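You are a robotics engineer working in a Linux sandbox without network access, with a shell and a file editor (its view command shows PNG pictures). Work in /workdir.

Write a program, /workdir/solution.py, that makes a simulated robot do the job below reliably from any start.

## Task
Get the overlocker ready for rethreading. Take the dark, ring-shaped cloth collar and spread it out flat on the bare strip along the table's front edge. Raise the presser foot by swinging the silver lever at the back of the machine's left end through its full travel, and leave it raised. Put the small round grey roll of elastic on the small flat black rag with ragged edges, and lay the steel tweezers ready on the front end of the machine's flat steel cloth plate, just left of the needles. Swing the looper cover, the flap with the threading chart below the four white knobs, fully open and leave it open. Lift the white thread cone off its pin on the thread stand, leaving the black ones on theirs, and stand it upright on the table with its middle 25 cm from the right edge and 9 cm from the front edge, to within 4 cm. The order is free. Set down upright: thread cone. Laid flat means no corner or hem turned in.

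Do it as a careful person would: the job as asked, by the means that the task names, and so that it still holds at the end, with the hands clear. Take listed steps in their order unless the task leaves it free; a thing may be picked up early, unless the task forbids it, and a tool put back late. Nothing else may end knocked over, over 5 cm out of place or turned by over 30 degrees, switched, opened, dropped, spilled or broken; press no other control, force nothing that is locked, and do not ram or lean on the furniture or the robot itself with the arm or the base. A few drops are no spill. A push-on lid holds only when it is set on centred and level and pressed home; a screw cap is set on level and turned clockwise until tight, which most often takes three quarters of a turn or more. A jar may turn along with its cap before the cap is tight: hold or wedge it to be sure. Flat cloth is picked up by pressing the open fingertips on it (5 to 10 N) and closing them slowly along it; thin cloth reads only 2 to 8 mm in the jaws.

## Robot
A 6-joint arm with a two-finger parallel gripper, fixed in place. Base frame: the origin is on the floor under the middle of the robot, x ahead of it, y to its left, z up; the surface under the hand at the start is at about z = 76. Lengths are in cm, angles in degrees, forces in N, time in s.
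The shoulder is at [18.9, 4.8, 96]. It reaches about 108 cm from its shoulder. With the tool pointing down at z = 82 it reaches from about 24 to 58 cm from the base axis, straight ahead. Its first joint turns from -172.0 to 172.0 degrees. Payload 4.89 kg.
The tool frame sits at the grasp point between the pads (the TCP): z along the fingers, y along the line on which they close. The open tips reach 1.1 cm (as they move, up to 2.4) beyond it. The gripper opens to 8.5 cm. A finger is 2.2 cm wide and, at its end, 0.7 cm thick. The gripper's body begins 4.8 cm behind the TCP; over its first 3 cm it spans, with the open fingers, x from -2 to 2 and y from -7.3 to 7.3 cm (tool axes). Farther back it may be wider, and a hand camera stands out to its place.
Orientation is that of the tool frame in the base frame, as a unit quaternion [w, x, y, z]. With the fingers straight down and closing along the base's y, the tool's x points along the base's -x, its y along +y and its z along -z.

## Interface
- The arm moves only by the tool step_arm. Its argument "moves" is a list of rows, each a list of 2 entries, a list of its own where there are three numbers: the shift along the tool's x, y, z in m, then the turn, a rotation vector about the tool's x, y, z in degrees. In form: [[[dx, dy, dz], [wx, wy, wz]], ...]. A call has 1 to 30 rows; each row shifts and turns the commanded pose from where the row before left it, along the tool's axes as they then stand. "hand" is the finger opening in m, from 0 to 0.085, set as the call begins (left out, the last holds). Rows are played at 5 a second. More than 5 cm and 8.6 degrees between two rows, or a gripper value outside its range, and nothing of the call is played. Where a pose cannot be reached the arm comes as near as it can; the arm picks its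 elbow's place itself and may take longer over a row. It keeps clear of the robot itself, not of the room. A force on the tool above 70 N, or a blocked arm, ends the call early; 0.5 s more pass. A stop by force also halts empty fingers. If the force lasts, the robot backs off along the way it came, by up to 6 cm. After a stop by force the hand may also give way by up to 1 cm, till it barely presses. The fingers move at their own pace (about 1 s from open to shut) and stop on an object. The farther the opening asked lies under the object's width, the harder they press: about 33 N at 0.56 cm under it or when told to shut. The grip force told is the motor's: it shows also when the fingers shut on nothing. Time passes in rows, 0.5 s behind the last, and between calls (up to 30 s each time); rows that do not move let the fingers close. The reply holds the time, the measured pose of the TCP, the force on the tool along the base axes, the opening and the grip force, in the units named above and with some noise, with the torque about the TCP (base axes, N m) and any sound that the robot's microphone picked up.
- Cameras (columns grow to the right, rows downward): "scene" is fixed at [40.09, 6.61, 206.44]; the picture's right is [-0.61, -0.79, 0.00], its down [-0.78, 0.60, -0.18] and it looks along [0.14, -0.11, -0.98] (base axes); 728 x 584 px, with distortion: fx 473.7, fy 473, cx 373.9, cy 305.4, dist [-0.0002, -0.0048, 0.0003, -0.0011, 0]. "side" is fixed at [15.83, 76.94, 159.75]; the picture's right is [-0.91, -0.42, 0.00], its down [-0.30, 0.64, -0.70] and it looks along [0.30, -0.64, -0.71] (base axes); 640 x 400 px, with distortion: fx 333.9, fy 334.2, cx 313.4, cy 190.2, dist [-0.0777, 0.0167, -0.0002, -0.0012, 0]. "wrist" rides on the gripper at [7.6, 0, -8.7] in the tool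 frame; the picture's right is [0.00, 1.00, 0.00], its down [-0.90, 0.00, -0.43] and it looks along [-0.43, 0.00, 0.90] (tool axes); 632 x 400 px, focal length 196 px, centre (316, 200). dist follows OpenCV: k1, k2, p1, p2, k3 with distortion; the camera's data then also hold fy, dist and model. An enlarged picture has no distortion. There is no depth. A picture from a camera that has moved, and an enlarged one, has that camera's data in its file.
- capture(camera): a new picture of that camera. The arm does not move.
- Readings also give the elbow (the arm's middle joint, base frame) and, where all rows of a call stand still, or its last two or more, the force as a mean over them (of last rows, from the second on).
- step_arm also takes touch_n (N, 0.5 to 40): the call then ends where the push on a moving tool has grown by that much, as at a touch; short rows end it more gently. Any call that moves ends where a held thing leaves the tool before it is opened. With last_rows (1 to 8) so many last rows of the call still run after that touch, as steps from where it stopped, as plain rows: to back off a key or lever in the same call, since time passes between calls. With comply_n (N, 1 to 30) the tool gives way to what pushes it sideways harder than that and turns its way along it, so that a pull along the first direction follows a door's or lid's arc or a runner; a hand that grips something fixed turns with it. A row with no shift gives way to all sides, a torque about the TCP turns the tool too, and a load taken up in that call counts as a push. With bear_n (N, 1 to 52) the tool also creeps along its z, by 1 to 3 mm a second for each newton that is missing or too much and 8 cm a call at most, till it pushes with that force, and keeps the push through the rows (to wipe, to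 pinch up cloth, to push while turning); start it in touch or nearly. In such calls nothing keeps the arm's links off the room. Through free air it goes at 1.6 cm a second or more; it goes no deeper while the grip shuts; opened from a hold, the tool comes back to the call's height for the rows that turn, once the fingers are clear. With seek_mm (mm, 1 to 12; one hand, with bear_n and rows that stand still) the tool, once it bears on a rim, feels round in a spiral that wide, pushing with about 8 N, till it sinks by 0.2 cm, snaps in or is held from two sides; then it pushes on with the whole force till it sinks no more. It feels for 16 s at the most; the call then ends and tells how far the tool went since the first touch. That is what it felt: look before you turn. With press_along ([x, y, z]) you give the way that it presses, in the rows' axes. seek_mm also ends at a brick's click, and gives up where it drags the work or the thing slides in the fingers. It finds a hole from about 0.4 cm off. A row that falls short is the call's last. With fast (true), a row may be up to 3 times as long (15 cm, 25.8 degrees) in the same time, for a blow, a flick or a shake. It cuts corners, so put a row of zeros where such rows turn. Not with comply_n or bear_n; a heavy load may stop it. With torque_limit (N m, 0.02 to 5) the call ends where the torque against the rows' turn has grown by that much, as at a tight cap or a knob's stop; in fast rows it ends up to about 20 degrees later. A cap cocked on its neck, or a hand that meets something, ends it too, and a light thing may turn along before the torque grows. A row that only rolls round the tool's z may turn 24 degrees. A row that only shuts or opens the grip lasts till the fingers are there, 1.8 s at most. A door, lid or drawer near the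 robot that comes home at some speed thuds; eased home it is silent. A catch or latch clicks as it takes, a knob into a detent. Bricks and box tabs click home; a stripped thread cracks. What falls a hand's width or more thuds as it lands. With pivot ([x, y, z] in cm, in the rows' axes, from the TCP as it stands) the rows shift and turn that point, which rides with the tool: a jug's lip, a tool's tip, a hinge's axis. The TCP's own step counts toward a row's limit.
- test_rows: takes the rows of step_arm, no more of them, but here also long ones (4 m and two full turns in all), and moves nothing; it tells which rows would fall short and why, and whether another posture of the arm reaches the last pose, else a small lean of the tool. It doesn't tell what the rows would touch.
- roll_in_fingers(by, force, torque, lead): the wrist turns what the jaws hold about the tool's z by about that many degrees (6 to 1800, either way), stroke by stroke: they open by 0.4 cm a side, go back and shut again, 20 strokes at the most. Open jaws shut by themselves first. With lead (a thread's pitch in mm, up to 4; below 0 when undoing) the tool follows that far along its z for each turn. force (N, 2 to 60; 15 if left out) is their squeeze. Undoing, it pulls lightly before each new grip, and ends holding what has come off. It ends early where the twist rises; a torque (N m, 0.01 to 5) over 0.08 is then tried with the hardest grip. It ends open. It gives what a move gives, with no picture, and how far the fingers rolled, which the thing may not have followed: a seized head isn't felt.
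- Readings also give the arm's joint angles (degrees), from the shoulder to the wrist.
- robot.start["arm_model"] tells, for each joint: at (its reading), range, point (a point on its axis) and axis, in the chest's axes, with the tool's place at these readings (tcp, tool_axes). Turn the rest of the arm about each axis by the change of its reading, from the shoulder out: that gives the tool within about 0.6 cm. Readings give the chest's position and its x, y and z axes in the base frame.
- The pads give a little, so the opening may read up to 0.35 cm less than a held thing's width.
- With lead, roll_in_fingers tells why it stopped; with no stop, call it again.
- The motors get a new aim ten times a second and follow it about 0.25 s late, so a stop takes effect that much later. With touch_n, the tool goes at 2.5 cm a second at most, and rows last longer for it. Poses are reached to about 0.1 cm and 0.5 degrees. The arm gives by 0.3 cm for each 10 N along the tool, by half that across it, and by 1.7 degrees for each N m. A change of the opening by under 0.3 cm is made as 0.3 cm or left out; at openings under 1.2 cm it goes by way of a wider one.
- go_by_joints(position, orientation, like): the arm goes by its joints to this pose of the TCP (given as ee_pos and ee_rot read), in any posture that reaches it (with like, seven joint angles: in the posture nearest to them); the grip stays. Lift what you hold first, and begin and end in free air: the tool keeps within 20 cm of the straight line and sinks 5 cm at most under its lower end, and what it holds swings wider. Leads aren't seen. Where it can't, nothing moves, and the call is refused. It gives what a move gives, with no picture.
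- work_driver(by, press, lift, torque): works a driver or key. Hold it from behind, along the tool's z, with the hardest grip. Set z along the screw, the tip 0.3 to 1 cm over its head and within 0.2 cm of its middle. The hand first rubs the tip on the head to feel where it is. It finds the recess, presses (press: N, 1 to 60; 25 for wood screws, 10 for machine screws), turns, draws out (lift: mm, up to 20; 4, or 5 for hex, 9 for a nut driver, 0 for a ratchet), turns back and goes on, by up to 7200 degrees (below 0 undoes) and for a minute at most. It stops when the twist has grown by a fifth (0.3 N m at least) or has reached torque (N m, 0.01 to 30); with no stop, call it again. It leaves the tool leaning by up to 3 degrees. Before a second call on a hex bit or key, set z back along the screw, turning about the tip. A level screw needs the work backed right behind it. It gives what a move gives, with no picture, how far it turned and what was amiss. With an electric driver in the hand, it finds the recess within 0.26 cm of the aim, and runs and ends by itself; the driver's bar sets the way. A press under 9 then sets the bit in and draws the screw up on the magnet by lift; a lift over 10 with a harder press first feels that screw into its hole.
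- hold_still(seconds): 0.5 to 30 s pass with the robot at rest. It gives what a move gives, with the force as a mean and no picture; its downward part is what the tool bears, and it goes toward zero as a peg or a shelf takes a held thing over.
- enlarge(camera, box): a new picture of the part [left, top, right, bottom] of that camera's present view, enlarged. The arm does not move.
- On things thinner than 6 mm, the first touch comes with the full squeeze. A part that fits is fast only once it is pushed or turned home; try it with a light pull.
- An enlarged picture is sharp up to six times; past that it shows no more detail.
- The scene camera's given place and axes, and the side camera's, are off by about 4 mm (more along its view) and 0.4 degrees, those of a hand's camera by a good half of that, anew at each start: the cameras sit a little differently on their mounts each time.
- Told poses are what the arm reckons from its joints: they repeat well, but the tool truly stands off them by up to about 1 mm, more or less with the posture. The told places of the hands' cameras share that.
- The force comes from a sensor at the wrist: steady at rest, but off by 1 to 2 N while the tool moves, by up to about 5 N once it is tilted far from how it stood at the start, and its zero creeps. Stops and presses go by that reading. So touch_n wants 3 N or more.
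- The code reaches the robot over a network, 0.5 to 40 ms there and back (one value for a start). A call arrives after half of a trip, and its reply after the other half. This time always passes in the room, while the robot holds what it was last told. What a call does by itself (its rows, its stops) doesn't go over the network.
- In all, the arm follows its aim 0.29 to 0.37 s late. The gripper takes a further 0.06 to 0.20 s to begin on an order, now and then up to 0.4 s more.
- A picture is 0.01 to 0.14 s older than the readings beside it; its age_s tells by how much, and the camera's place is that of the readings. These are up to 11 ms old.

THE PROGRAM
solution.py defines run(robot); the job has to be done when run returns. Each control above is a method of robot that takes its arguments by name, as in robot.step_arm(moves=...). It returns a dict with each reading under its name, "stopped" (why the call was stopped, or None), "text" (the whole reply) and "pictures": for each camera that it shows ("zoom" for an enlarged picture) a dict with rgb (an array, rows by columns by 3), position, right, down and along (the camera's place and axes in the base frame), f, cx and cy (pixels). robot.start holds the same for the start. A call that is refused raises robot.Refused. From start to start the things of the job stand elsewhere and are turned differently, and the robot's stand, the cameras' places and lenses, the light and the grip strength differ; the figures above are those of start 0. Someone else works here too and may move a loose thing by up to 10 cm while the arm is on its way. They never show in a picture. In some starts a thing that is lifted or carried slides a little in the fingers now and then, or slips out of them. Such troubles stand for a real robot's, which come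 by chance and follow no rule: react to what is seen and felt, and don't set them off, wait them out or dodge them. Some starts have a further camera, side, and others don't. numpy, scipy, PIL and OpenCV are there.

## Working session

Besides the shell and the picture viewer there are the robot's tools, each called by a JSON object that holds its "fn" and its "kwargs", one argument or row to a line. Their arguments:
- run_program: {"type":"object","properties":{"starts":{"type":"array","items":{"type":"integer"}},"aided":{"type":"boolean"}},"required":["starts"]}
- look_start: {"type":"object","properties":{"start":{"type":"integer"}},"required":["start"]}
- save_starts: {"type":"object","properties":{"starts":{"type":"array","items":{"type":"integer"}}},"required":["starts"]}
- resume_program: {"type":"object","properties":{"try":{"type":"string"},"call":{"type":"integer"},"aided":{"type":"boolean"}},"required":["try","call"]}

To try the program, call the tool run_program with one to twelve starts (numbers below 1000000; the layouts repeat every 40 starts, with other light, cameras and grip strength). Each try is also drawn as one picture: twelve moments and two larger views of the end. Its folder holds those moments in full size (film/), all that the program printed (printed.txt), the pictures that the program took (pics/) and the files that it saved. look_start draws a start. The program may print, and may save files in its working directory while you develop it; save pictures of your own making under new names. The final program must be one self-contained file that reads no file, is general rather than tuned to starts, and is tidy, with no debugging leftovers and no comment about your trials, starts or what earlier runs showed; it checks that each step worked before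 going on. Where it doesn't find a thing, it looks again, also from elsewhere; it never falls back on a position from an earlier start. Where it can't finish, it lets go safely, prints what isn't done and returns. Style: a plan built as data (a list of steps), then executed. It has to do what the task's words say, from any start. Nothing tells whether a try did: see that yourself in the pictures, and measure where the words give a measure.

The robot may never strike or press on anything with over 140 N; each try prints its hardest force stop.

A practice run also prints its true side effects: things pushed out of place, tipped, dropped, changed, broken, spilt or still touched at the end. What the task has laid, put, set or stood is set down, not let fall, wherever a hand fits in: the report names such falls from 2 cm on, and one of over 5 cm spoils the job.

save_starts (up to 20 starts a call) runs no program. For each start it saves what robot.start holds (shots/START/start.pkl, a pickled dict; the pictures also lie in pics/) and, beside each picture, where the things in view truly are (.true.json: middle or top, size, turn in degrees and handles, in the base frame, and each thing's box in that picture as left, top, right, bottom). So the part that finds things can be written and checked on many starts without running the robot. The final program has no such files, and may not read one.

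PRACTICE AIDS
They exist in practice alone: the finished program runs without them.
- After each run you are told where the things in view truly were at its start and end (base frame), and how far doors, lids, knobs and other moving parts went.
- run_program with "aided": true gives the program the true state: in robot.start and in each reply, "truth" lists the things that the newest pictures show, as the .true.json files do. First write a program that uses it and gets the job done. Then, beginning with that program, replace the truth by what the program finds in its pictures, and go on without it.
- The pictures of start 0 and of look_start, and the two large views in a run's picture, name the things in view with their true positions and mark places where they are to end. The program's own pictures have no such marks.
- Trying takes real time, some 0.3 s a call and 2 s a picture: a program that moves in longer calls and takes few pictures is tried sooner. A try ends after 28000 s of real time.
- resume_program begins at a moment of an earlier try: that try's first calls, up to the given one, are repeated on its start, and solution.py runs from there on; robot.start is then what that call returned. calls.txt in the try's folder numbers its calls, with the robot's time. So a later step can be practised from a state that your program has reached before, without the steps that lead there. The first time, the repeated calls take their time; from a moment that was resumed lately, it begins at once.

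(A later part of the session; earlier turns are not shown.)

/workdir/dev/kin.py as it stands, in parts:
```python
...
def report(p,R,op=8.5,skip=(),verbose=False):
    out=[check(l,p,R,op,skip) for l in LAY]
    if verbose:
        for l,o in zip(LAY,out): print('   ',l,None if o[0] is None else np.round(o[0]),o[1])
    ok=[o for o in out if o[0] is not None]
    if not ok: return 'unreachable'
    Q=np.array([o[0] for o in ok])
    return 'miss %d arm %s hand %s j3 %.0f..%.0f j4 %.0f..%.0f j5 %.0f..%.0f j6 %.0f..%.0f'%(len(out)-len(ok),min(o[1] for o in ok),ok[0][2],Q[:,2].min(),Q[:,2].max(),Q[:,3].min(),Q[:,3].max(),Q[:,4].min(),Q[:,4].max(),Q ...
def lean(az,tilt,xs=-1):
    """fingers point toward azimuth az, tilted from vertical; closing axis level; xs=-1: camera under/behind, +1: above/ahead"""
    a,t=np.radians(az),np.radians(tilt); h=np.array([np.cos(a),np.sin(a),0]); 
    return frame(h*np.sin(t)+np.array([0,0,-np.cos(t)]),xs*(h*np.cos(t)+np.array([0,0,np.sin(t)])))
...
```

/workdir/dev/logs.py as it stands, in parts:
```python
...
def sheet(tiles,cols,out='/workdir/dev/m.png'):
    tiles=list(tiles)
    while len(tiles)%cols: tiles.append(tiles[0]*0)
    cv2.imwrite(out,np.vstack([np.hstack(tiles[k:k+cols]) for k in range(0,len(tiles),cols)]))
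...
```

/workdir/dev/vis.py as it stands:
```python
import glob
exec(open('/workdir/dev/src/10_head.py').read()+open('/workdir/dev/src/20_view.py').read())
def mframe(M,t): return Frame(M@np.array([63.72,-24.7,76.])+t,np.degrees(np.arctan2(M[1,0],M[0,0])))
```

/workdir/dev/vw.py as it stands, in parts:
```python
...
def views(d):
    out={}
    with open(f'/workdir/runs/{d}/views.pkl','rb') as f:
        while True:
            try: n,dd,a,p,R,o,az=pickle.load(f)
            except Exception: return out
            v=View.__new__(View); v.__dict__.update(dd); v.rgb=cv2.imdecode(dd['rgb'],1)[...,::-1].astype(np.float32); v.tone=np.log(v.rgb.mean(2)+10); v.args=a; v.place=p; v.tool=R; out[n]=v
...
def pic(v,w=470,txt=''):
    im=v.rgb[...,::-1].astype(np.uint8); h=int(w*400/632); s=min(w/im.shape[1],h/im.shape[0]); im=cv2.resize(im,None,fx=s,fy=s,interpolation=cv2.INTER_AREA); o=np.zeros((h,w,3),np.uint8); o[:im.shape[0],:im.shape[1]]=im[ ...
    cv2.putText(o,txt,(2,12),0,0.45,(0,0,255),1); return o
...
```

{"fn": "run_program", "kwargs": {
  "starts": [0,1,2,5,8,9]
}}

```text
start 0: the program ran to its end; ended at 57 s after 40 calls; force stops 0; side effects: cone tipped; picture: runs/040_start0/film.png
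truly, at the start (base frame, cm): collar middle [63.3, -1.9, 80.2], its own corners [[61.8, 0.7, 76.1], [60.1, -6.4, 77.1], [66.8, -6.6, 82.6], [68.8, 2.4, 76.3]], 67% lying open; sewing table front top [35.5, -9.0, 76.0], turned -90.0 degrees; foot lifter lever middle [83.0, -5.2, 95.0], turned to -0.0 degrees (shut 0.0, open 40.0); elastic roll middle [51.1, -24.2, 76.6], turned 83.0 degrees; rag middle [60.2, -47.3, 76.2], its own corners [[58.2, -38.6, 76.1], [55.3, -53.9, 76.2], [65.9, -54.8, 76.1], [64.4, -40.1, 76.1]], 100% lying open; tweezers middle [42.6, -24.4, 76.4], turned -69.0 degrees; cloth plate top [66.0, -7.0, 82.5], turned -90.0 degrees; looper cover middle [66.7, -23.4, 84.5], turned to -0.0 degrees (shut 0.0, open 80.0); part-used thread cone middle [78.2, -57.4, 98.4], turned -30.0 degrees; lamp head middle [65.2, -12.2, 108.6], turned to 0.0 degrees (shut -50.0, open 50.0); machine thread middle [70.8, -38.5, 106.5]; lower looper tension knob middle [65.8, -29.5, 93.7], turned to 0.0 degrees (shut -120.0, open 120.0); upper looper tension knob middle [65.8, -26.3, 93.7], turned to 0.0 degrees (shut -120.0, open 120.0); right needle tension knob middle [65.8, -23.1, 93.7], turned to 0.0 degrees (shut -120.0, open 120.0); tweezers arm middle [41.9, -24.4, 76.4], turned to -0.0 degrees (shut 0.0, open 4.0); left needle tension knob middle [65.8, -19.9, 93.7], turned to 0.0 degrees (shut -120.0, open 120.0)
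truly, at the end (base frame, cm): collar middle [63.3, -1.9, 80.2], its own corners [[61.8, 0.7, 76.1], [60.1, -6.4, 77.1], [66.8, -6.6, 82.6], [68.8, 2.4, 76.3]], 67% lying open; sewing table front top [35.5, -9.0, 76.0], turned -90.0 degrees; foot lifter lever middle [83.0, -5.2, 95.0], turned to -0.0 degrees (shut 0.0, open 40.0); elastic roll middle [51.1, -24.2, 76.6], turned 83.0 degrees; rag middle [60.2, -47.3, 76.2], its own corners [[58.2, -38.6, 76.1], [55.3, -53.9, 76.2], [65.9, -54.8, 76.1], [64.4, -40.1, 76.1]], 100% lying open; tweezers middle [42.6, -24.4, 76.4], turned -69.0 degrees; cloth plate top [66.0, -7.0, 82.5], turned -90.0 degrees; looper cover middle [66.7, -23.4, 84.5], turned to -0.0 degrees (shut 0.0, open 80.0); part-used thread cone middle [74.4, -49.2, 96.7], turned -147.0 degrees; machine thread middle [70.8, -38.5, 106.5]; cone thread middle [72.9, -47.2, 107.5]; needle magnet middle [70.4, -36.5, 98.8], turned -70.0 degrees; lower looper tension knob middle [65.8, -29.5, 93.7], turned to 0.0 degrees (shut -120.0, open 120.0); machine thread middle [74.2, -35.7, 106.5]; upper looper tension knob middle [65.8, -26.3, 93.7], turned to 0.0 degrees (shut -120.0, open 120.0); plus key middle [68.0, -37.4, 84.0], slid to -0.0 (shut 0.0, open 0.2)
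truly, parts that move: foot lifter lever turns from 0 (shut) to 40 (open) degrees: -0 at the start, -0 to -0 on the way, -0 at the end; looper cover turns from 0 (shut) to 80 (open) degrees: -0 at the start, -0 to -0 on the way, -0 at the end; lamp head turns from -50 (shut) to 50 (open) degrees: 0 at the start, 0 to 0 on the way, 0 at the end; lower looper tension knob turns from -120 (shut) to 120 (open) degrees: 0 at the start, 0 to 0 on the way, 0 at the end; upper looper tension knob turns from -120 (shut) to 120 (open) degrees: 0 at the start, 0 to 0 on the way, 0 at the end; right needle tension knob turns from -120 (shut) to 120 (open) degrees: 0 at the start, 0 to 0 on the way, 0 at the end; tweezers arm turns from 0 (shut) to 4 (open) degrees: -0 at the start, -0 to -0 on the way, -0 at the end; left needle tension knob turns from -120 (shut) to 120 (open) degrees: 0 at the start, 0 to 0 on the way, 0 at the end
DROP [ 12.52 -34.    40.58]
cone: Trouble('test drop')

start 1: the program ran to its end; ended at 59 s after 41 calls; force stops 0; side effects: none; picture: runs/040_start1/film.png
truly, at the start (base frame, cm): collar middle [63.3, -1.9, 80.2], its own corners [[61.8, 0.7, 76.1], [60.1, -6.4, 77.1], [66.8, -6.6, 82.6], [68.8, 2.5, 76.3]], 67% lying open; sewing table front top [35.5, -9.0, 76.0], turned -90.0 degrees; foot lifter lever middle [83.0, -5.2, 95.0], turned to -0.0 degrees (shut 0.0, open 40.0); elastic roll middle [53.8, -27.6, 76.6], turned -90.0 degrees; rag middle [60.3, -47.3, 76.2], its own corners [[58.2, -38.6, 76.1], [55.4, -53.9, 76.2], [66.0, -54.8, 76.1], [64.4, -40.1, 76.1]], 100% lying open; tweezers middle [46.3, -26.4, 76.4], turned -56.0 degrees; cloth plate top [66.0, -7.0, 82.5], turned -90.0 degrees; looper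 cover middle [66.7, -23.3, 84.5], turned to -0.0 degrees (shut 0.0, open 80.0); part-used thread cone middle [78.2, -57.4, 98.4], turned -30.0 degrees; needle magnet middle [70.4, -36.5, 98.8], turned -70.0 degrees; machine thread middle [74.2, -35.7, 106.5]; lower looper tension knob middle [65.8, -29.5, 93.7], turned to 0.0 degrees (shut -120.0, open 120.0); upper looper tension knob middle [65.8, -26.3, 93.7], turned to 0.0 degrees (shut -120.0, open 120.0); lamp head middle [65.2, -12.2, 108.6], turned to 0.0 degrees (shut -50.0, open 50.0); right needle tension knob middle [65.8, -23.1, 93.7], turned to 0.0 degrees (shut -120.0, open 120.0)
truly, at the end (base frame, cm): collar middle [63.3, -1.9, 80.2], its own corners [[61.8, 0.7, 76.1], [60.1, -6.4, 77.1], [66.8, -6.6, 82.6], [68.8, 2.5, 76.3]], 67% lying open; sewing table front top [35.5, -9.0, 76.0], turned -90.0 degrees; foot lifter lever middle [83.0, -5.2, 95.0], turned to -0.0 degrees (shut 0.0, open 40.0); elastic roll middle [53.8, -27.6, 76.6], turned -90.0 degrees; rag middle [60.3, -47.3, 76.2], its own corners [[58.2, -38.6, 76.1], [55.4, -53.9, 76.2], [66.0, -54.8, 76.1], [64.4, -40.1, 76.1]], 100% lying open; tweezers middle [46.3, -26.4, 76.4], turned -56.0 degrees; cloth plate top [66.0, -7.0, 82.5], turned -90.0 degrees; looper cover middle [66.7, -23.3, 84.5], turned to -0.0 degrees (shut 0.0, open 80.0); part-used thread cone middle [72.4, -47.1, 95.1], turned 26.0 degrees; machine thread middle [70.8, -38.5, 106.5]; cone thread middle [73.3, -47.5, 107.4]; needle magnet middle [70.4, -36.5, 98.8], turned -70.0 degrees; lower looper tension knob middle [65.8, -29.5, 93.7], turned to 0.0 degrees (shut -120.0, open 120.0); machine thread middle [74.2, -35.7, 106.5]; upper looper tension knob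 middle [65.8, -26.3, 93.7], turned to 0.0 degrees (shut -120.0, open 120.0); plus key middle [68.0, -37.4, 84.0], slid to -0.0 (shut 0.0, open 0.2)
truly, parts that move: foot lifter lever turns from 0 (shut) to 40 (open) degrees: -0 at the start, -0 to -0 on the way, -0 at the end; looper cover turns from 0 (shut) to 80 (open) degrees: -0 at the start, -0 to -0 on the way, -0 at the end; lower looper tension knob turns from -120 (shut) to 120 (open) degrees: 0 at the start, 0 to 0 on the way, 0 at the end; upper looper tension knob turns from -120 (shut) to 120 (open) degrees: 0 at the start, 0 to 0 on the way, 0 at the end; lamp head turns from -50 (shut) to 50 (open) degrees: 0 at the start, 0 to 0 on the way, 0 at the end; right needle tension knob turns from -120 (shut) to 120 (open) degrees: 0 at the start, 0 to 0 on the way, 0 at the end; needle bar slides from 0 (shut) to 20 (open) mm: 0 at the start, 0 to 0 on the way, 0 at the end; tweezers arm turns from 0 (shut) to 4 (open) degrees: -0 at the start, -0 to -0 on the way, -0 at the end
DROP [  7.51 -35.42  32.03]
cone: Trouble('test drop')

start 2: the program ran to its end; ended at 58 s after 40 calls; force stops 0; side effects: cone was dropped, not set down; part-used thread cone was let fall 7 cm into its place; picture: runs/040_start2/film.png
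truly, at the start (base frame, cm): collar middle [63.3, 18.1, 80.2], its own corners [[61.8, 20.7, 76.1], [60.1, 13.6, 77.1], [66.8, 13.4, 82.6], [68.8, 22.4, 76.3]], 67% lying open; sewing table front top [35.5, 11.0, 76.0], turned -90.0 degrees; foot lifter lever middle [83.0, 14.8, 95.0], turned to -0.0 degrees (shut 0.0, open 40.0); elastic roll middle [50.7, -4.0, 76.6], turned 68.0 degrees; rag middle [60.3, -27.3, 76.2], its own corners [[58.2, -18.6, 76.1], [55.3, -33.9, 76.2], [65.9, -34.8, 76.1], [64.4, -20.1, 76.1]], 100% lying open; tweezers middle [40.1, -7.6, 76.4], turned 164.0 degrees; cloth plate top [66.0, 13.0, 82.5], turned -90.0 degrees; looper cover middle [66.7, -3.4, 84.5], turned to -0.0 degrees (shut 0.0, open 80.0); part-used thread cone middle [78.2, -37.4, 98.4], turned -30.0 degrees; lamp head middle [65.2, 7.8, 108.6], turned to 0.0 degrees (shut -50.0, open 50.0); foot pressure screw middle [75.8, 9.0, 100.6], turned to 0.0 degrees (shut -180.0, open 180.0); lamp neck middle [74.7, -3.2, 105.2], turned to 0.0 degrees (shut -25.0, open 70.0); left needle tension knob middle [65.8, 0.1, 93.7], turned to 0.0 degrees (shut -120.0, open 120.0); right needle tension knob middle [65.8, -3.1, 93.7], turned to 0.0 degrees (shut -120.0, open 120.0); oil plug middle [77.4, -0.5, 99.6], turned -90.0 degrees; machine thread middle [80.1, -5.2, 107.5]
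truly, at the end (base frame, cm): collar middle [63.3, 18.1, 80.2], its own corners [[61.8, 20.7, 76.1], [60.1, 13.6, 77.1], [66.8, 13.4, 82.6], [68.8, 22.4, 76.3]], 67% lying open; sewing table front top [35.5, 11.0, 76.0], turned -90.0 degrees; foot lifter lever middle [83.0, 14.8, 95.0], turned to -0.0 degrees (shut 0.0, open 40.0); elastic roll middle [50.7, -4.0, 76.6], turned 68.0 degrees; rag middle [60.3, -27.3, 76.2], its own corners [[58.2, -18.6, 76.1], [55.3, -33.9, 76.2], [65.9, -34.8, 76.1], [64.4, -20.1, 76.1]], 100% lying open; tweezers middle [40.1, -7.6, 76.4], turned 164.0 degrees; cloth plate top [66.0, 13.0, 82.5], turned -90.0 degrees; looper cover middle [66.7, -3.4, 84.5], turned to -0.0 degrees (shut 0.0, open 80.0); part-used thread cone middle [74.2, -28.1, 95.0], turned -86.0 degrees; machine thread middle [70.8, -18.5, 106.5]; needle magnet middle [70.4, -16.5, 98.8], turned -70.0 degrees; lower looper tension knob middle [65.8, -9.5, 93.7], turned to 0.0 degrees (shut -120.0, open 120.0); machine thread middle [74.2, -15.7, 106.5]; upper looper tension knob middle [65.8, -6.3, 93.7], turned to 0.0 degrees (shut -120.0, open 120.0); plus key middle [68.0, -17.4, 84.0], slid to -0.0 (shut 0.0, open 0.2); lamp button middle [76.7, -15.3, 100.9], slid to -0.0 (shut 0.0, open 0.2)
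truly, parts that move: foot lifter lever turns from 0 (shut) to 40 (open) degrees: -0 at the start, -0 to -0 on the way, -0 at the end; looper cover turns from 0 (shut) to 80 (open) degrees: -0 at the start, -0 to -0 on the way, -0 at the end; lamp head turns from -50 (shut) to 50 (open) degrees: 0 at the start, 0 to 0 on the way, 0 at the end; foot pressure screw turns from -180 (shut) to 180 (open) degrees: 0 at the start, 0 to 0 on the way, 0 at the end; lamp neck turns from -25 (shut) to 70 (open) degrees: 0 at the start, 0 to 0 on the way, 0 at the end; left needle tension knob turns from -120 (shut) to 120 (open) degrees: 0 at the start, 0 to 0 on the way, 0 at the end; right needle tension knob turns from -120 (shut) to 120 (open) degrees: 0 at the start, 0 to 0 on the way, 0 at the end; upper looper tension knob turns from -120 (shut) to 120 (open) degrees: 0 at the start, 0 to 0 on the way, 0 at the end
DROP [  4.48 -32.65  30.1 ]
cone: Trouble('test drop')

start 5: the program ran to its end; ended at 62 s after 40 calls; force stops 0; side effects: cone was dropped, not set down; part-used thread cone was let fall 11 cm into its place; picture: runs/040_start5/film.png
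truly, at the start (base frame, cm): collar middle [63.3, 18.1, 80.2], its own corners [[61.8, 20.7, 76.1], [60.1, 13.6, 77.1], [66.8, 13.4, 82.6], [68.8, 22.4, 76.3]], 67% lying open; sewing table front top [35.5, 11.0, 76.0], turned -90.0 degrees; foot lifter lever middle [83.0, 14.8, 95.0], turned to -0.0 degrees (shut 0.0, open 40.0); elastic roll middle [43.4, -5.5, 76.6], turned -35.0 degrees; rag middle [60.3, -27.3, 76.2], its own corners [[58.2, -18.6, 76.1], [55.3, -33.9, 76.2], [65.9, -34.8, 76.1], [64.4, -20.1, 76.1]], 100% lying open; tweezers middle [54.9, -4.9, 76.4], turned 81.0 degrees; cloth plate top [66.0, 13.0, 82.5], turned -90.0 degrees; looper cover middle [66.7, -3.4, 84.5], turned to -0.0 degrees (shut 0.0, open 80.0); part-used thread cone middle [78.2, -37.4, 98.4], turned -30.0 degrees; lamp head middle [65.2, 7.8, 108.6], turned to 0.0 degrees (shut -50.0, open 50.0)
truly, at the end (base frame, cm): collar middle [63.3, 18.1, 80.2], its own corners [[61.8, 20.7, 76.1], [60.1, 13.6, 77.1], [66.8, 13.4, 82.6], [68.8, 22.4, 76.3]], 67% lying open; sewing table front top [35.5, 11.0, 76.0], turned -90.0 degrees; foot lifter lever middle [83.0, 14.8, 95.0], turned to -0.0 degrees (shut 0.0, open 40.0); elastic roll middle [43.4, -5.5, 76.6], turned -35.0 degrees; rag middle [60.3, -27.3, 76.2], its own corners [[58.2, -18.6, 76.1], [55.3, -33.9, 76.2], [65.9, -34.8, 76.1], [64.4, -20.1, 76.1]], 100% lying open; tweezers middle [54.9, -4.9, 76.4], turned 81.0 degrees; cloth plate top [66.0, 13.0, 82.5], turned -90.0 degrees; looper cover middle [66.7, -3.4, 84.5], turned to -0.0 degrees (shut 0.0, open 80.0); part-used thread cone middle [62.3, -42.5, 82.4], turned -78.0 degrees; machine thread middle [70.8, -18.5, 106.5]; cone thread middle [73.8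, -27.8, 107.4]; needle magnet middle [70.4, -16.5, 98.8], turned -70.0 degrees; lower looper tension knob middle [65.8, -9.5, 93.7], turned to 0.0 degrees (shut -120.0, open 120.0); machine thread middle [74.2, -15.7, 106.5]; upper looper tension knob middle [65.8, -6.3, 93.7], turned to 0.0 degrees (shut -120.0, open 120.0); plus key middle [68.0, -17.4, 84.0], slid to -0.0 (shut 0.0, open 0.2)
truly, parts that move: foot lifter lever turns from 0 (shut) to 40 (open) degrees: -0 at the start, -0 to -0 on the way, -0 at the end; looper cover turns from 0 (shut) to 80 (open) degrees: -0 at the start, -0 to -0 on the way, -0 at the end; lamp head turns from -50 (shut) to 50 (open) degrees: 0 at the start, 0 to 0 on the way, 0 at the end; foot pressure screw turns from -180 (shut) to 180 (open) degrees: 0 at the start, 0 to 0 on the way, 0 at the end; needle bar slides from 0 (shut) to 20 (open) mm: 0 at the start, 0 to 0 on the way, 0 at the end; left needle tension knob turns from -120 (shut) to 120 (open) degrees: 0 at the start, 0 to 0 on the way, 0 at the end; tweezers arm turns from 0 (shut) to 4 (open) degrees: -0 at the start, -0 to -0 on the way, -0 at the end; presser foot slides from 0 (shut) to 8 (open) mm: -0 at the start, -0 to -0 on the way, -0 at the end
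DROP [ -1.92 -37.4   18.97]
cone: Trouble('test drop')

start 8: the program ran to its end; ended at 66 s after 43 calls; force stops 0; side effects: cone tipped; cone was dropped, not set down; part-used thread cone was let fall 10 cm into its place; picture: runs/040_start8/film.png
truly, at the start (base frame, cm): collar middle [63.3, 8.1, 80.2], its own corners [[61.8, 10.7, 76.1], [60.1, 3.6, 77.1], [66.8, 3.4, 82.6], [68.8, 12.5, 76.3]], 67% lying open; sewing table front top [35.5, 1.0, 76.0], turned -90.0 degrees; foot lifter lever middle [83.0, 4.8, 95.0], turned to -0.0 degrees (shut 0.0, open 40.0); elastic roll middle [53.0, -22.9, 76.6], turned 179.0 degrees; rag middle [60.3, -37.3, 76.2], its own corners [[58.2, -28.6, 76.1], [55.4, -43.9, 76.2], [66.0, -44.8, 76.1], [64.4, -30.1, 76.1]], 100% lying open; tweezers middle [45.7, -18.7, 76.4], turned 61.0 degrees; cloth plate top [66.0, 3.0, 82.5], turned -90.0 degrees; looper cover middle [66.7, -13.3, 84.5], turned to -0.0 degrees (shut 0.0, open 80.0); part-used thread cone middle [78.2, -47.4, 98.4], turned -30.0 degrees; lamp head middle [65.2, -2.2, 108.6], turned to 0.0 degrees (shut -50.0, open 50.0); foot pressure screw middle [75.8, -1.0, 100.6], turned to 0.0 degrees (shut -180.0, open 180.0)
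truly, at the end (base frame, cm): collar middle [63.3, 8.1, 80.2], its own corners [[61.8, 10.7, 76.1], [60.1, 3.6, 77.1], [66.8, 3.4, 82.6], [68.8, 12.5, 76.3]], 67% lying open; sewing table front top [35.5, 1.0, 76.0], turned -90.0 degrees; foot lifter lever middle [83.0, 4.8, 95.0], turned to -0.0 degrees (shut 0.0, open 40.0); elastic roll middle [53.0, -22.9, 76.6], turned 179.0 degrees; rag middle [60.3, -37.1, 76.2], its own corners [[58.4, -28.4, 76.1], [55.2, -43.6, 76.3], [65.8, -44.8, 76.1], [64.6, -30.1, 76.1]], 100% lying open; tweezers middle [45.7, -18.7, 76.4], turned 61.0 degrees; cloth plate top [66.0, 3.0, 82.5], turned -90.0 degrees; looper cover middle [66.7, -13.3, 84.5], turned to -0.0 degrees (shut 0.0, open 80.0); part-used thread cone middle [54.0, -38.5, 77.9], turned -14.0 degrees; machine thread middle [70.8, -28.5, 106.5]; cone thread middle [73.8, -37.8, 107.4]; needle magnet middle [70.4, -26.5, 98.8], turned -70.0 degrees; lower looper tension knob middle [65.8, -19.5, 93.7], turned to 0.0 degrees (shut -120.0, open 120.0); machine thread middle [74.2, -25.7, 106.5]; upper looper tension knob middle [65.8, -16.3, 93.7], turned to 0.0 degrees (shut -120.0, open 120.0); plus key middle [68.0, -27.4, 84.0], slid to -0.0 (shut 0.0, open 0.2)
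truly, parts that move: foot lifter lever turns from 0 (shut) to 40 (open) degrees: -0 at the start, -0 to -0 on the way, -0 at the end; looper cover turns from 0 (shut) to 80 (open) degrees: -0 at the start, -0 to -0 on the way, -0 at the end; lamp head turns from -50 (shut) to 50 (open) degrees: 0 at the start, 0 to 0 on the way, 0 at the end; foot pressure screw turns from -180 (shut) to 180 (open) degrees: 0 at the start, 0 to 0 on the way, 0 at the end; needle bar slides from 0 (shut) to 20 (open) mm: 0 at the start, 0 to 0 on the way, 0 at the end; left needle tension knob turns from -120 (shut) to 120 (open) degrees: 0 at the start, 0 to 0 on the way, 0 at the end; presser foot slides from 0 (shut) to 8 (open) mm: -0 at the start, -0 to -0 on the way, -0 at the end; tweezers arm turns from 0 (shut) to 4 (open) degrees: -0 at the start, -0 to -0 on the way, -0 at the end
DROP [-12.02 -33.    16.93]
cone: Trouble('test drop')

start 9: the program ran to its end; ended at 73 s after 45 calls; force stops 0; side effects: cone was dropped, not set down; part-used thread cone was let fall 6 cm into its place; picture: runs/040_start9/film.png
truly, at the start (base frame, cm): collar middle [63.3, -11.9, 80.2], its own corners [[61.8, -9.3, 76.1], [60.1, -16.4, 77.1], [66.8, -16.6, 82.6], [68.8, -7.6, 76.3]], 67% lying open; sewing table front top [35.5, -19.0, 76.0], turned -90.0 degrees; foot lifter lever middle [83.0, -15.2, 95.0], turned to -0.0 degrees (shut 0.0, open 40.0); elastic roll middle [51.8, -43.3, 76.6], turned -76.0 degrees; rag middle [60.2, -57.3, 76.2], its own corners [[58.2, -48.6, 76.1], [55.3, -63.9, 76.2], [65.9, -64.8, 76.1], [64.4, -50.1, 76.1]], 100% lying open; tweezers middle [42.8, -39.4, 76.4], turned 43.0 degrees; cloth plate top [66.0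, -17.0, 82.5], turned -90.0 degrees; looper cover middle [66.7, -33.4, 84.5], turned to -0.0 degrees (shut 0.0, open 80.0); part-used thread cone middle [78.2, -67.4, 98.4], turned -30.0 degrees; lamp head middle [65.2, -22.2, 108.6], turned to 0.0 degrees (shut -50.0, open 50.0); right needle tension knob middle [65.8, -33.1, 93.7], turned to 0.0 degrees (shut -120.0, open 120.0); left needle tension knob middle [65.8, -29.9, 93.7], turned to 0.0 degrees (shut -120.0, open 120.0); lamp neck middle [74.7, -33.2, 105.2], turned to 0.0 degrees (shut -25.0, open 70.0); upper looper tension knob middle [65.8, -36.3, 93.7], turned to 0.0 degrees (shut -120.0, open 120.0); machine thread middle [70.7, -48.5, 106.5]; lower looper tension knob middle [65.8, -39.5, 93.7], turned to 0.0 degrees (shut -120.0, open 120.0)
truly, at the end (base frame, cm): collar middle [63.3, -11.9, 80.2], its own corners [[61.8, -9.3, 76.1], [60.1, -16.4, 77.1], [66.8, -16.6, 82.6], [68.8, -7.6, 76.3]], 67% lying open; sewing table front top [35.5, -19.0, 76.0], turned -90.0 degrees; foot lifter lever middle [83.0, -15.2, 95.0], turned to -0.0 degrees (shut 0.0, open 40.0); elastic roll middle [51.8, -43.3, 76.6], turned -76.0 degrees; rag middle [60.2, -57.3, 76.2], its own corners [[58.2, -48.6, 76.1], [55.3, -63.9, 76.2], [65.9, -64.8, 76.1], [64.4, -50.1, 76.1]], 100% lying open; tweezers middle [42.8, -39.4, 76.4], turned 43.0 degrees; cloth plate top [66.0, -17.0, 82.5], turned -90.0 degrees; looper cover middle [66.7, -33.4, 84.5], turned to -0.0 degrees (shut 0.0, open 80.0); part-used thread cone middle [39.2, -59.7, 82.4], turned -10.0 degrees; machine thread middle [70.7, -48.5, 106.5]; cone thread middle [73.8, -57.8, 107.4]; needle magnet middle [70.4, -46.5, 98.8], turned -70.0 degrees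; lower looper tension knob middle [65.8, -39.5, 93.7], turned to 0.0 degrees (shut -120.0, open 120.0); machine thread middle [74.2, -45.7, 106.5]; upper looper tension knob middle [65.8, -36.3, 93.7], turned to 0.0 degrees (shut -120.0, open 120.0); plus key middle [68.0, -47.4, 84.0], slid to -0.0 (shut 0.0, open 0.2)
truly, parts that move: foot lifter lever turns from 0 (shut) to 40 (open) degrees: -0 at the start, -0 to -0 on the way, -0 at the end; looper cover turns from 0 (shut) to 80 (open) degrees: -0 at the start, -0 to -0 on the way, -0 at the end; lamp head turns from -50 (shut) to 50 (open) degrees: 0 at the start, 0 to 0 on the way, 0 at the end; right needle tension knob turns from -120 (shut) to 120 (open) degrees: 0 at the start, 0 to 0 on the way, 0 at the end; left needle tension knob turns from -120 (shut) to 120 (open) degrees: 0 at the start, 0 to 0 on the way, 0 at the end; lamp neck turns from -25 (shut) to 70 (open) degrees: 0 at the start, 0 to 0 on the way, 0 at the end; upper looper tension knob turns from -120 (shut) to 120 (open) degrees: 0 at the start, 0 to 0 on the way, 0 at the end; lower looper tension knob turns from -120 (shut) to 120 (open) degrees: 0 at the start, 0 to 0 on the way, 0 at the end
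DROP [-24.57 -25.49  15.03]
cone: Trouble('test drop')
```

```bash
cd /workdir/dev; cat > t1.py <<'E'
from vw import *
T=[]
for s in (0,1,2,5,8,9):
    V=views(f'040_start{s}'); n=max(V)
    T+=[pic(V[n],420,f'{s}:{n}'),pic(V[n-2 if s!=9 else n-1],420,f'{s}')] if s in (5,8,9) else [pic(V[n],420,f'{s}:{n}')]
sheet(T,3)
E
python t1.py; for s in 0 1 2 5 8 9; do grep -B3 -A1 DROP ../runs/040_start$s/log.txt | cut -c1-120; done
```

```text
    cone_in_hand #6 (array([ 15.5 , -32.72,  31.37]), array([-0.12,  0.  ,  0.99]))
      play 2 None {'touch_n': 12} [ 14.06 -32.77  40.58] F [-2.7, -0.8, -2.3] op 3.8 t 34.5 
      play 4 None  [ 12.52 -34.    40.58] F [-2.6, -0.7, -2.8] op 3.8 t 36.0 
DROP [ 12.52 -34.    40.58]
      play 3 5  [ 12.5  -33.98  40.55] F [-2.6, -0.8, -1.6] op 5.0 t 37.6 
      play 2 None {'touch_n': 12} [ 14.46 -32.99  40.62] F [-0.1, -1.7, -3.2] op 3.84 t 35.5 
      play 5 None {'touch_n': 6} [ 12.42 -34.5   40.63] F [0.4, -2.1, -2.8] op 3.84 t 37.1 
      play 7 None  [  7.51 -35.42  32.03] F [0.5, -1.4, -3.1] op 3.84 t 39.1 
DROP [  7.51 -35.42  32.03]
      play 3 5  [  7.52 -35.42  32.03] F [0.5, -0.8, -2.9] op 5.03 t 40.7 
    cone_in_hand #6 (array([ 15.9 , -32.74,  31.44]), array([-0.14, -0.  ,  0.99]))
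      play 5 None {'touch_n': 6} [ 12.39 -34.07  39.94] F [-0.3, 2.4, -0.7] op 3.84 t 34.3 
      play 11 None  [  4.48 -32.65  30.1 ] F [-1.0, 2.7, -0.6] op 3.84 t 37.1 
DROP [  4.48 -32.65  30.1 ]
      play 3 5  [  4.47 -32.65  30.09] F [-0.8, 2.8, 0.0] op 5.04 t 38.8 
      play 6 None {'touch_n': 6} [ 12.28 -34.18  39.87] F [1.4, -5.0, -1.3] op 3.8 t 33.7 
      play 11 None  [  4.27 -32.53  30.09] F [2.8, -4.5, -2.7] op 3.73 t 36.5 
      play 28 None  [ -1.92 -37.4   18.97] F [2.3, -4.5, -2.6] op 3.73 t 42.8 
DROP [ -1.92 -37.4   18.97]
      play 3 5  [ -1.92 -37.4   18.96] F [2.2, -4.3, -2.1] op 5.05 t 44.5 
      play 11 None  [  4.6  -32.65  30.1 ] F [0.1, 2.3, -1.9] op 3.8 t 37.5 
      play 31 None {'touch_n': 20} [ -2.14 -38.08  17.72] F [-0.1, 2.6, -2.0] op 3.8 t 45.0 
      play 5 None  [-12.02 -33.    16.93] F [1.0, -1.4, -1.8] op 3.8 t 46.7 
DROP [-12.02 -33.    16.93]
      play 3 5  [-12.02 -32.98  16.93] F [0.9, -1.2, -1.2] op 4.99 t 48.2 
      play 31 None {'touch_n': 20} [ -2.75 -38.17  17.81] F [-1.4, -0.9, 1.3] op 3.75 t 49.4 
      play 4 None  [-11.94 -33.02  17.04] F [0.4, -0.8, 0.0] op 3.75 t 51.0 
      play 5 None  [-24.57 -25.49  15.03] F [1.4, -0.9, 0.9] op 3.75 t 52.7 
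DROP [-24.57 -25.49  15.03]
      play 3 5  [-24.57 -25.49  15.03] F [1.7, -1.2, 1.9] op 5.08 t 54.4 
```

View /workdir/dev/m.png

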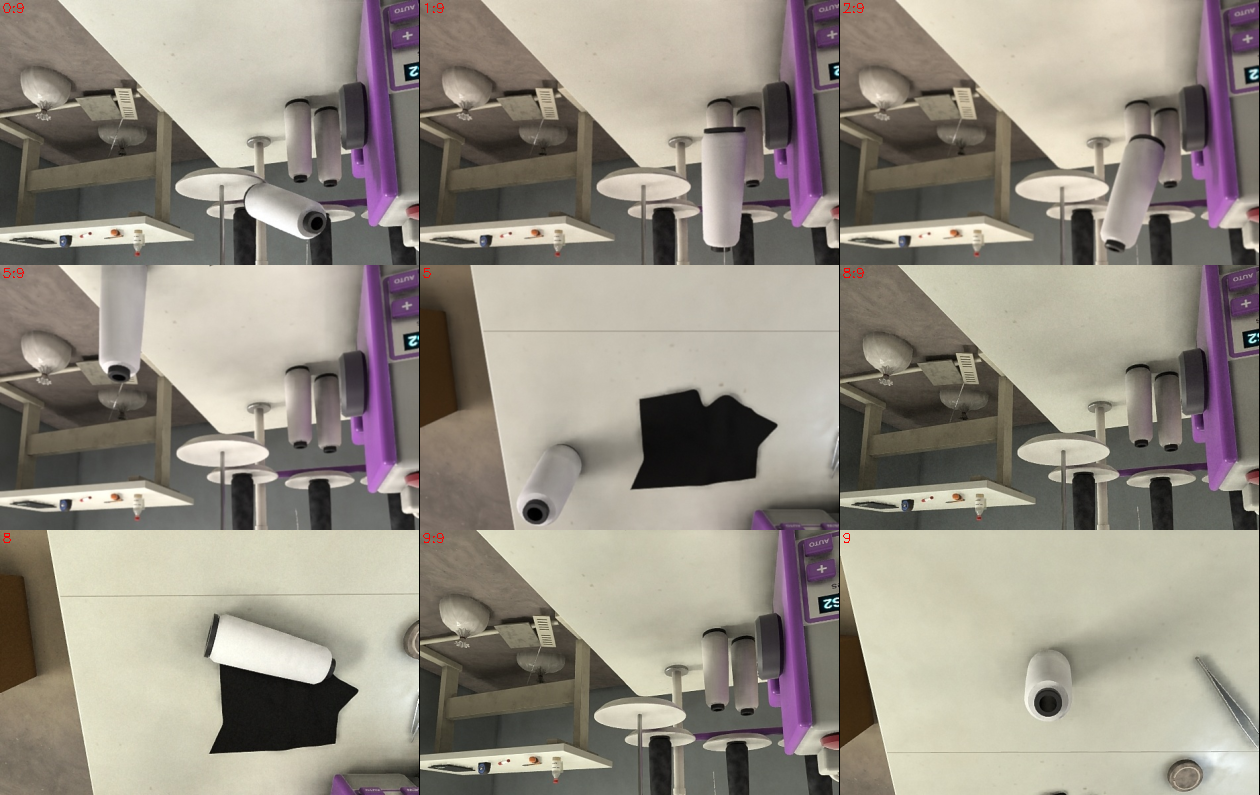

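```bash
cd /workdir/dev; cat > t3.py <<'E'
from vw import *
T=[]
for d,n in (('040_start8',-2),('040_start8',-1),('040_start5',-2),('040_start9',-1)):
    V=views(d); v=V[max(V)+n]; rgb=cv2.GaussianBlur(v.rgb,(0,0),2); w=np.log((rgb[...,2]+10)/(rgb[...,1]+10)); w2=np.log((rgb[...,2]+rgb[...,0]+20)/(2*rgb[...,1]+20))
    T.append(pic(v,420))
    for u in (w,w2): T.append(cv2.resize(cv2.applyColorMap(np.clip(128+(u-np.median(u))*1000,0,255).astype(np.uint8),cv2.COLORMAP_JET),(420,265)))
sheet(T,3)
E
python t3.py
cat > k9.py <<'E'
from kin import *
O=np.array([63.72,-24.7,76])
at=np.array([10.2,-23.1,20.8])
for az in (-20,-10,0,10,20,30):
  for tilt in (67,):
    R=lean(az,tilt); print('dangling',az,[report(O+p,R,8,('table','cone'))[:75].split(' j3')[0] for p in (at,at-9*R[:,2])])
for spot in ((-2,-38),(-5,-25),(-12,-33),(-15,-20),(-24,-26)):
  for az in (-30,-10,10,25):
    R=lean(az,67); p=np.array([*spot,8.]); print(spot,az,report(O+p,R,8,('table','cone')).split(' j4')[0],'|',report(O+p-9*R[:,2],R,8,('table','cone')).split(' j4')[0][:7])
E
python k9.py
```

```text
dangling -20 ["miss 0 arm (4.6, 'w3-body') hand (-1.2, 'body')", "miss 0 arm (11.5, 'w3-guide') hand (2.4, 'body')"]
dangling -10 ["miss 0 arm (6.1, 'w3-body') hand (-0.3, 'body')", "miss 0 arm (13.9, 'w3-body') hand (3.7, 'body')"]
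dangling 0 ["miss 0 arm (7.6, 'w3-body') hand (0.7, 'body')", "miss 0 arm (14.6, 'upper-table') hand (5.1, 'body')"]
dangling 10 ["miss 0 arm (9.2, 'w3-body') hand (1.4, 'body')", "miss 0 arm (14.6, 'upper-table') hand (6.7, 'body')"]
dangling 20 ["miss 0 arm (10.7, 'w3-body') hand (2.1, 'body')", "miss 0 arm (14.6, 'upper-table') hand (8.3, 'body')"]
dangling 30 ["miss 1 arm (10.1, 'w3-dish') hand (2.9, 'body')", "miss 1 arm (14.6, 'upper-table') hand (8.9, 'dish')"]
(-2, -38) -30 miss 0 arm (1.5, 'w2-table') hand (9.7, 'dish') j3 47..125 | miss 0 
(-2, -38) -10 miss 0 arm (2.3, 'w2-table') hand (11.6, 'dish') j3 34..124 | miss 0 
(-2, -38) 10 miss 1 arm (5.7, 'w2-table') hand (13.3, 'dish') j3 54..121 | miss 0 
(-2, -38) 25 miss 1 arm (9.3, 'w3-table') hand (13.4, 'dish') j3 28..116 | miss 1 
(-5, -25) -30 miss 0 arm (1.4, 'w2-table') hand (8.8, 'body') j3 81..137 | miss 0 
(-5, -25) -10 miss 0 arm (1.9, 'w2-table') hand (10.8, 'body') j3 75..138 | miss 0 
(-5, -25) 10 miss 0 arm (4.5, 'w2-table') hand (13.0, 'body') j3 65..137 | miss 0 
(-5, -25) 25 miss 0 arm (9.3, 'w3-table') hand (12.9, 'dish') j3 45..134 | miss 0 
(-12, -33) -30 miss 0 arm (1.6, 'w2-table') hand (18.7, 'body') j3 73..142 | miss 0 
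(-12, -33) -10 miss 0 arm (3.2, 'w2-table') hand (20.7, 'body') j3 65..142 | miss 0 
(-12, -33) 10 miss 0 arm (9.2, 'w2-table') hand (21.7, 'dish') j3 50..140 | miss 0 
(-12, -33) 25 miss 0 arm (9.3, 'w3-table') hand (20.3, 'dish') j3 5..132 | miss 1 
(-15, -20) -30 miss 0 arm (1.4, 'w2-table') hand (16.6, 'knobs') j3 100..153 | miss 0 
(-15, -20) -10 miss 0 arm (2.6, 'w2-table') hand (18.5, 'knobs') j3 95..156 | miss 1 
(-15, -20) 10 miss 0 arm (8.3, 'w2-table') hand (20.5, 'knobs') j3 84..157 | miss 0 
(-15, -20) 25 miss 0 arm (9.3, 'w3-table') hand (21.4, 'body') j3 67..151 | miss 0 
(-24, -26) -30 miss 0 arm (2.9, 'w2-table') hand (26.9, 'knobs') j3 97..164 | miss 2 
(-24, -26) -10 miss 0 arm (7.3, 'w2-table') hand (28.8, 'knobs') j3 91..171 | miss 0 
(-24, -26) 10 miss 0 arm (9.3, 'w3-table') hand (30.9, 'knobs') j3 74..159 | miss 0 
(-24, -26) 25 miss 0 arm (9.3, 'w3-table') hand (31.3, 'dish') j3 53..147 | miss 0 
```

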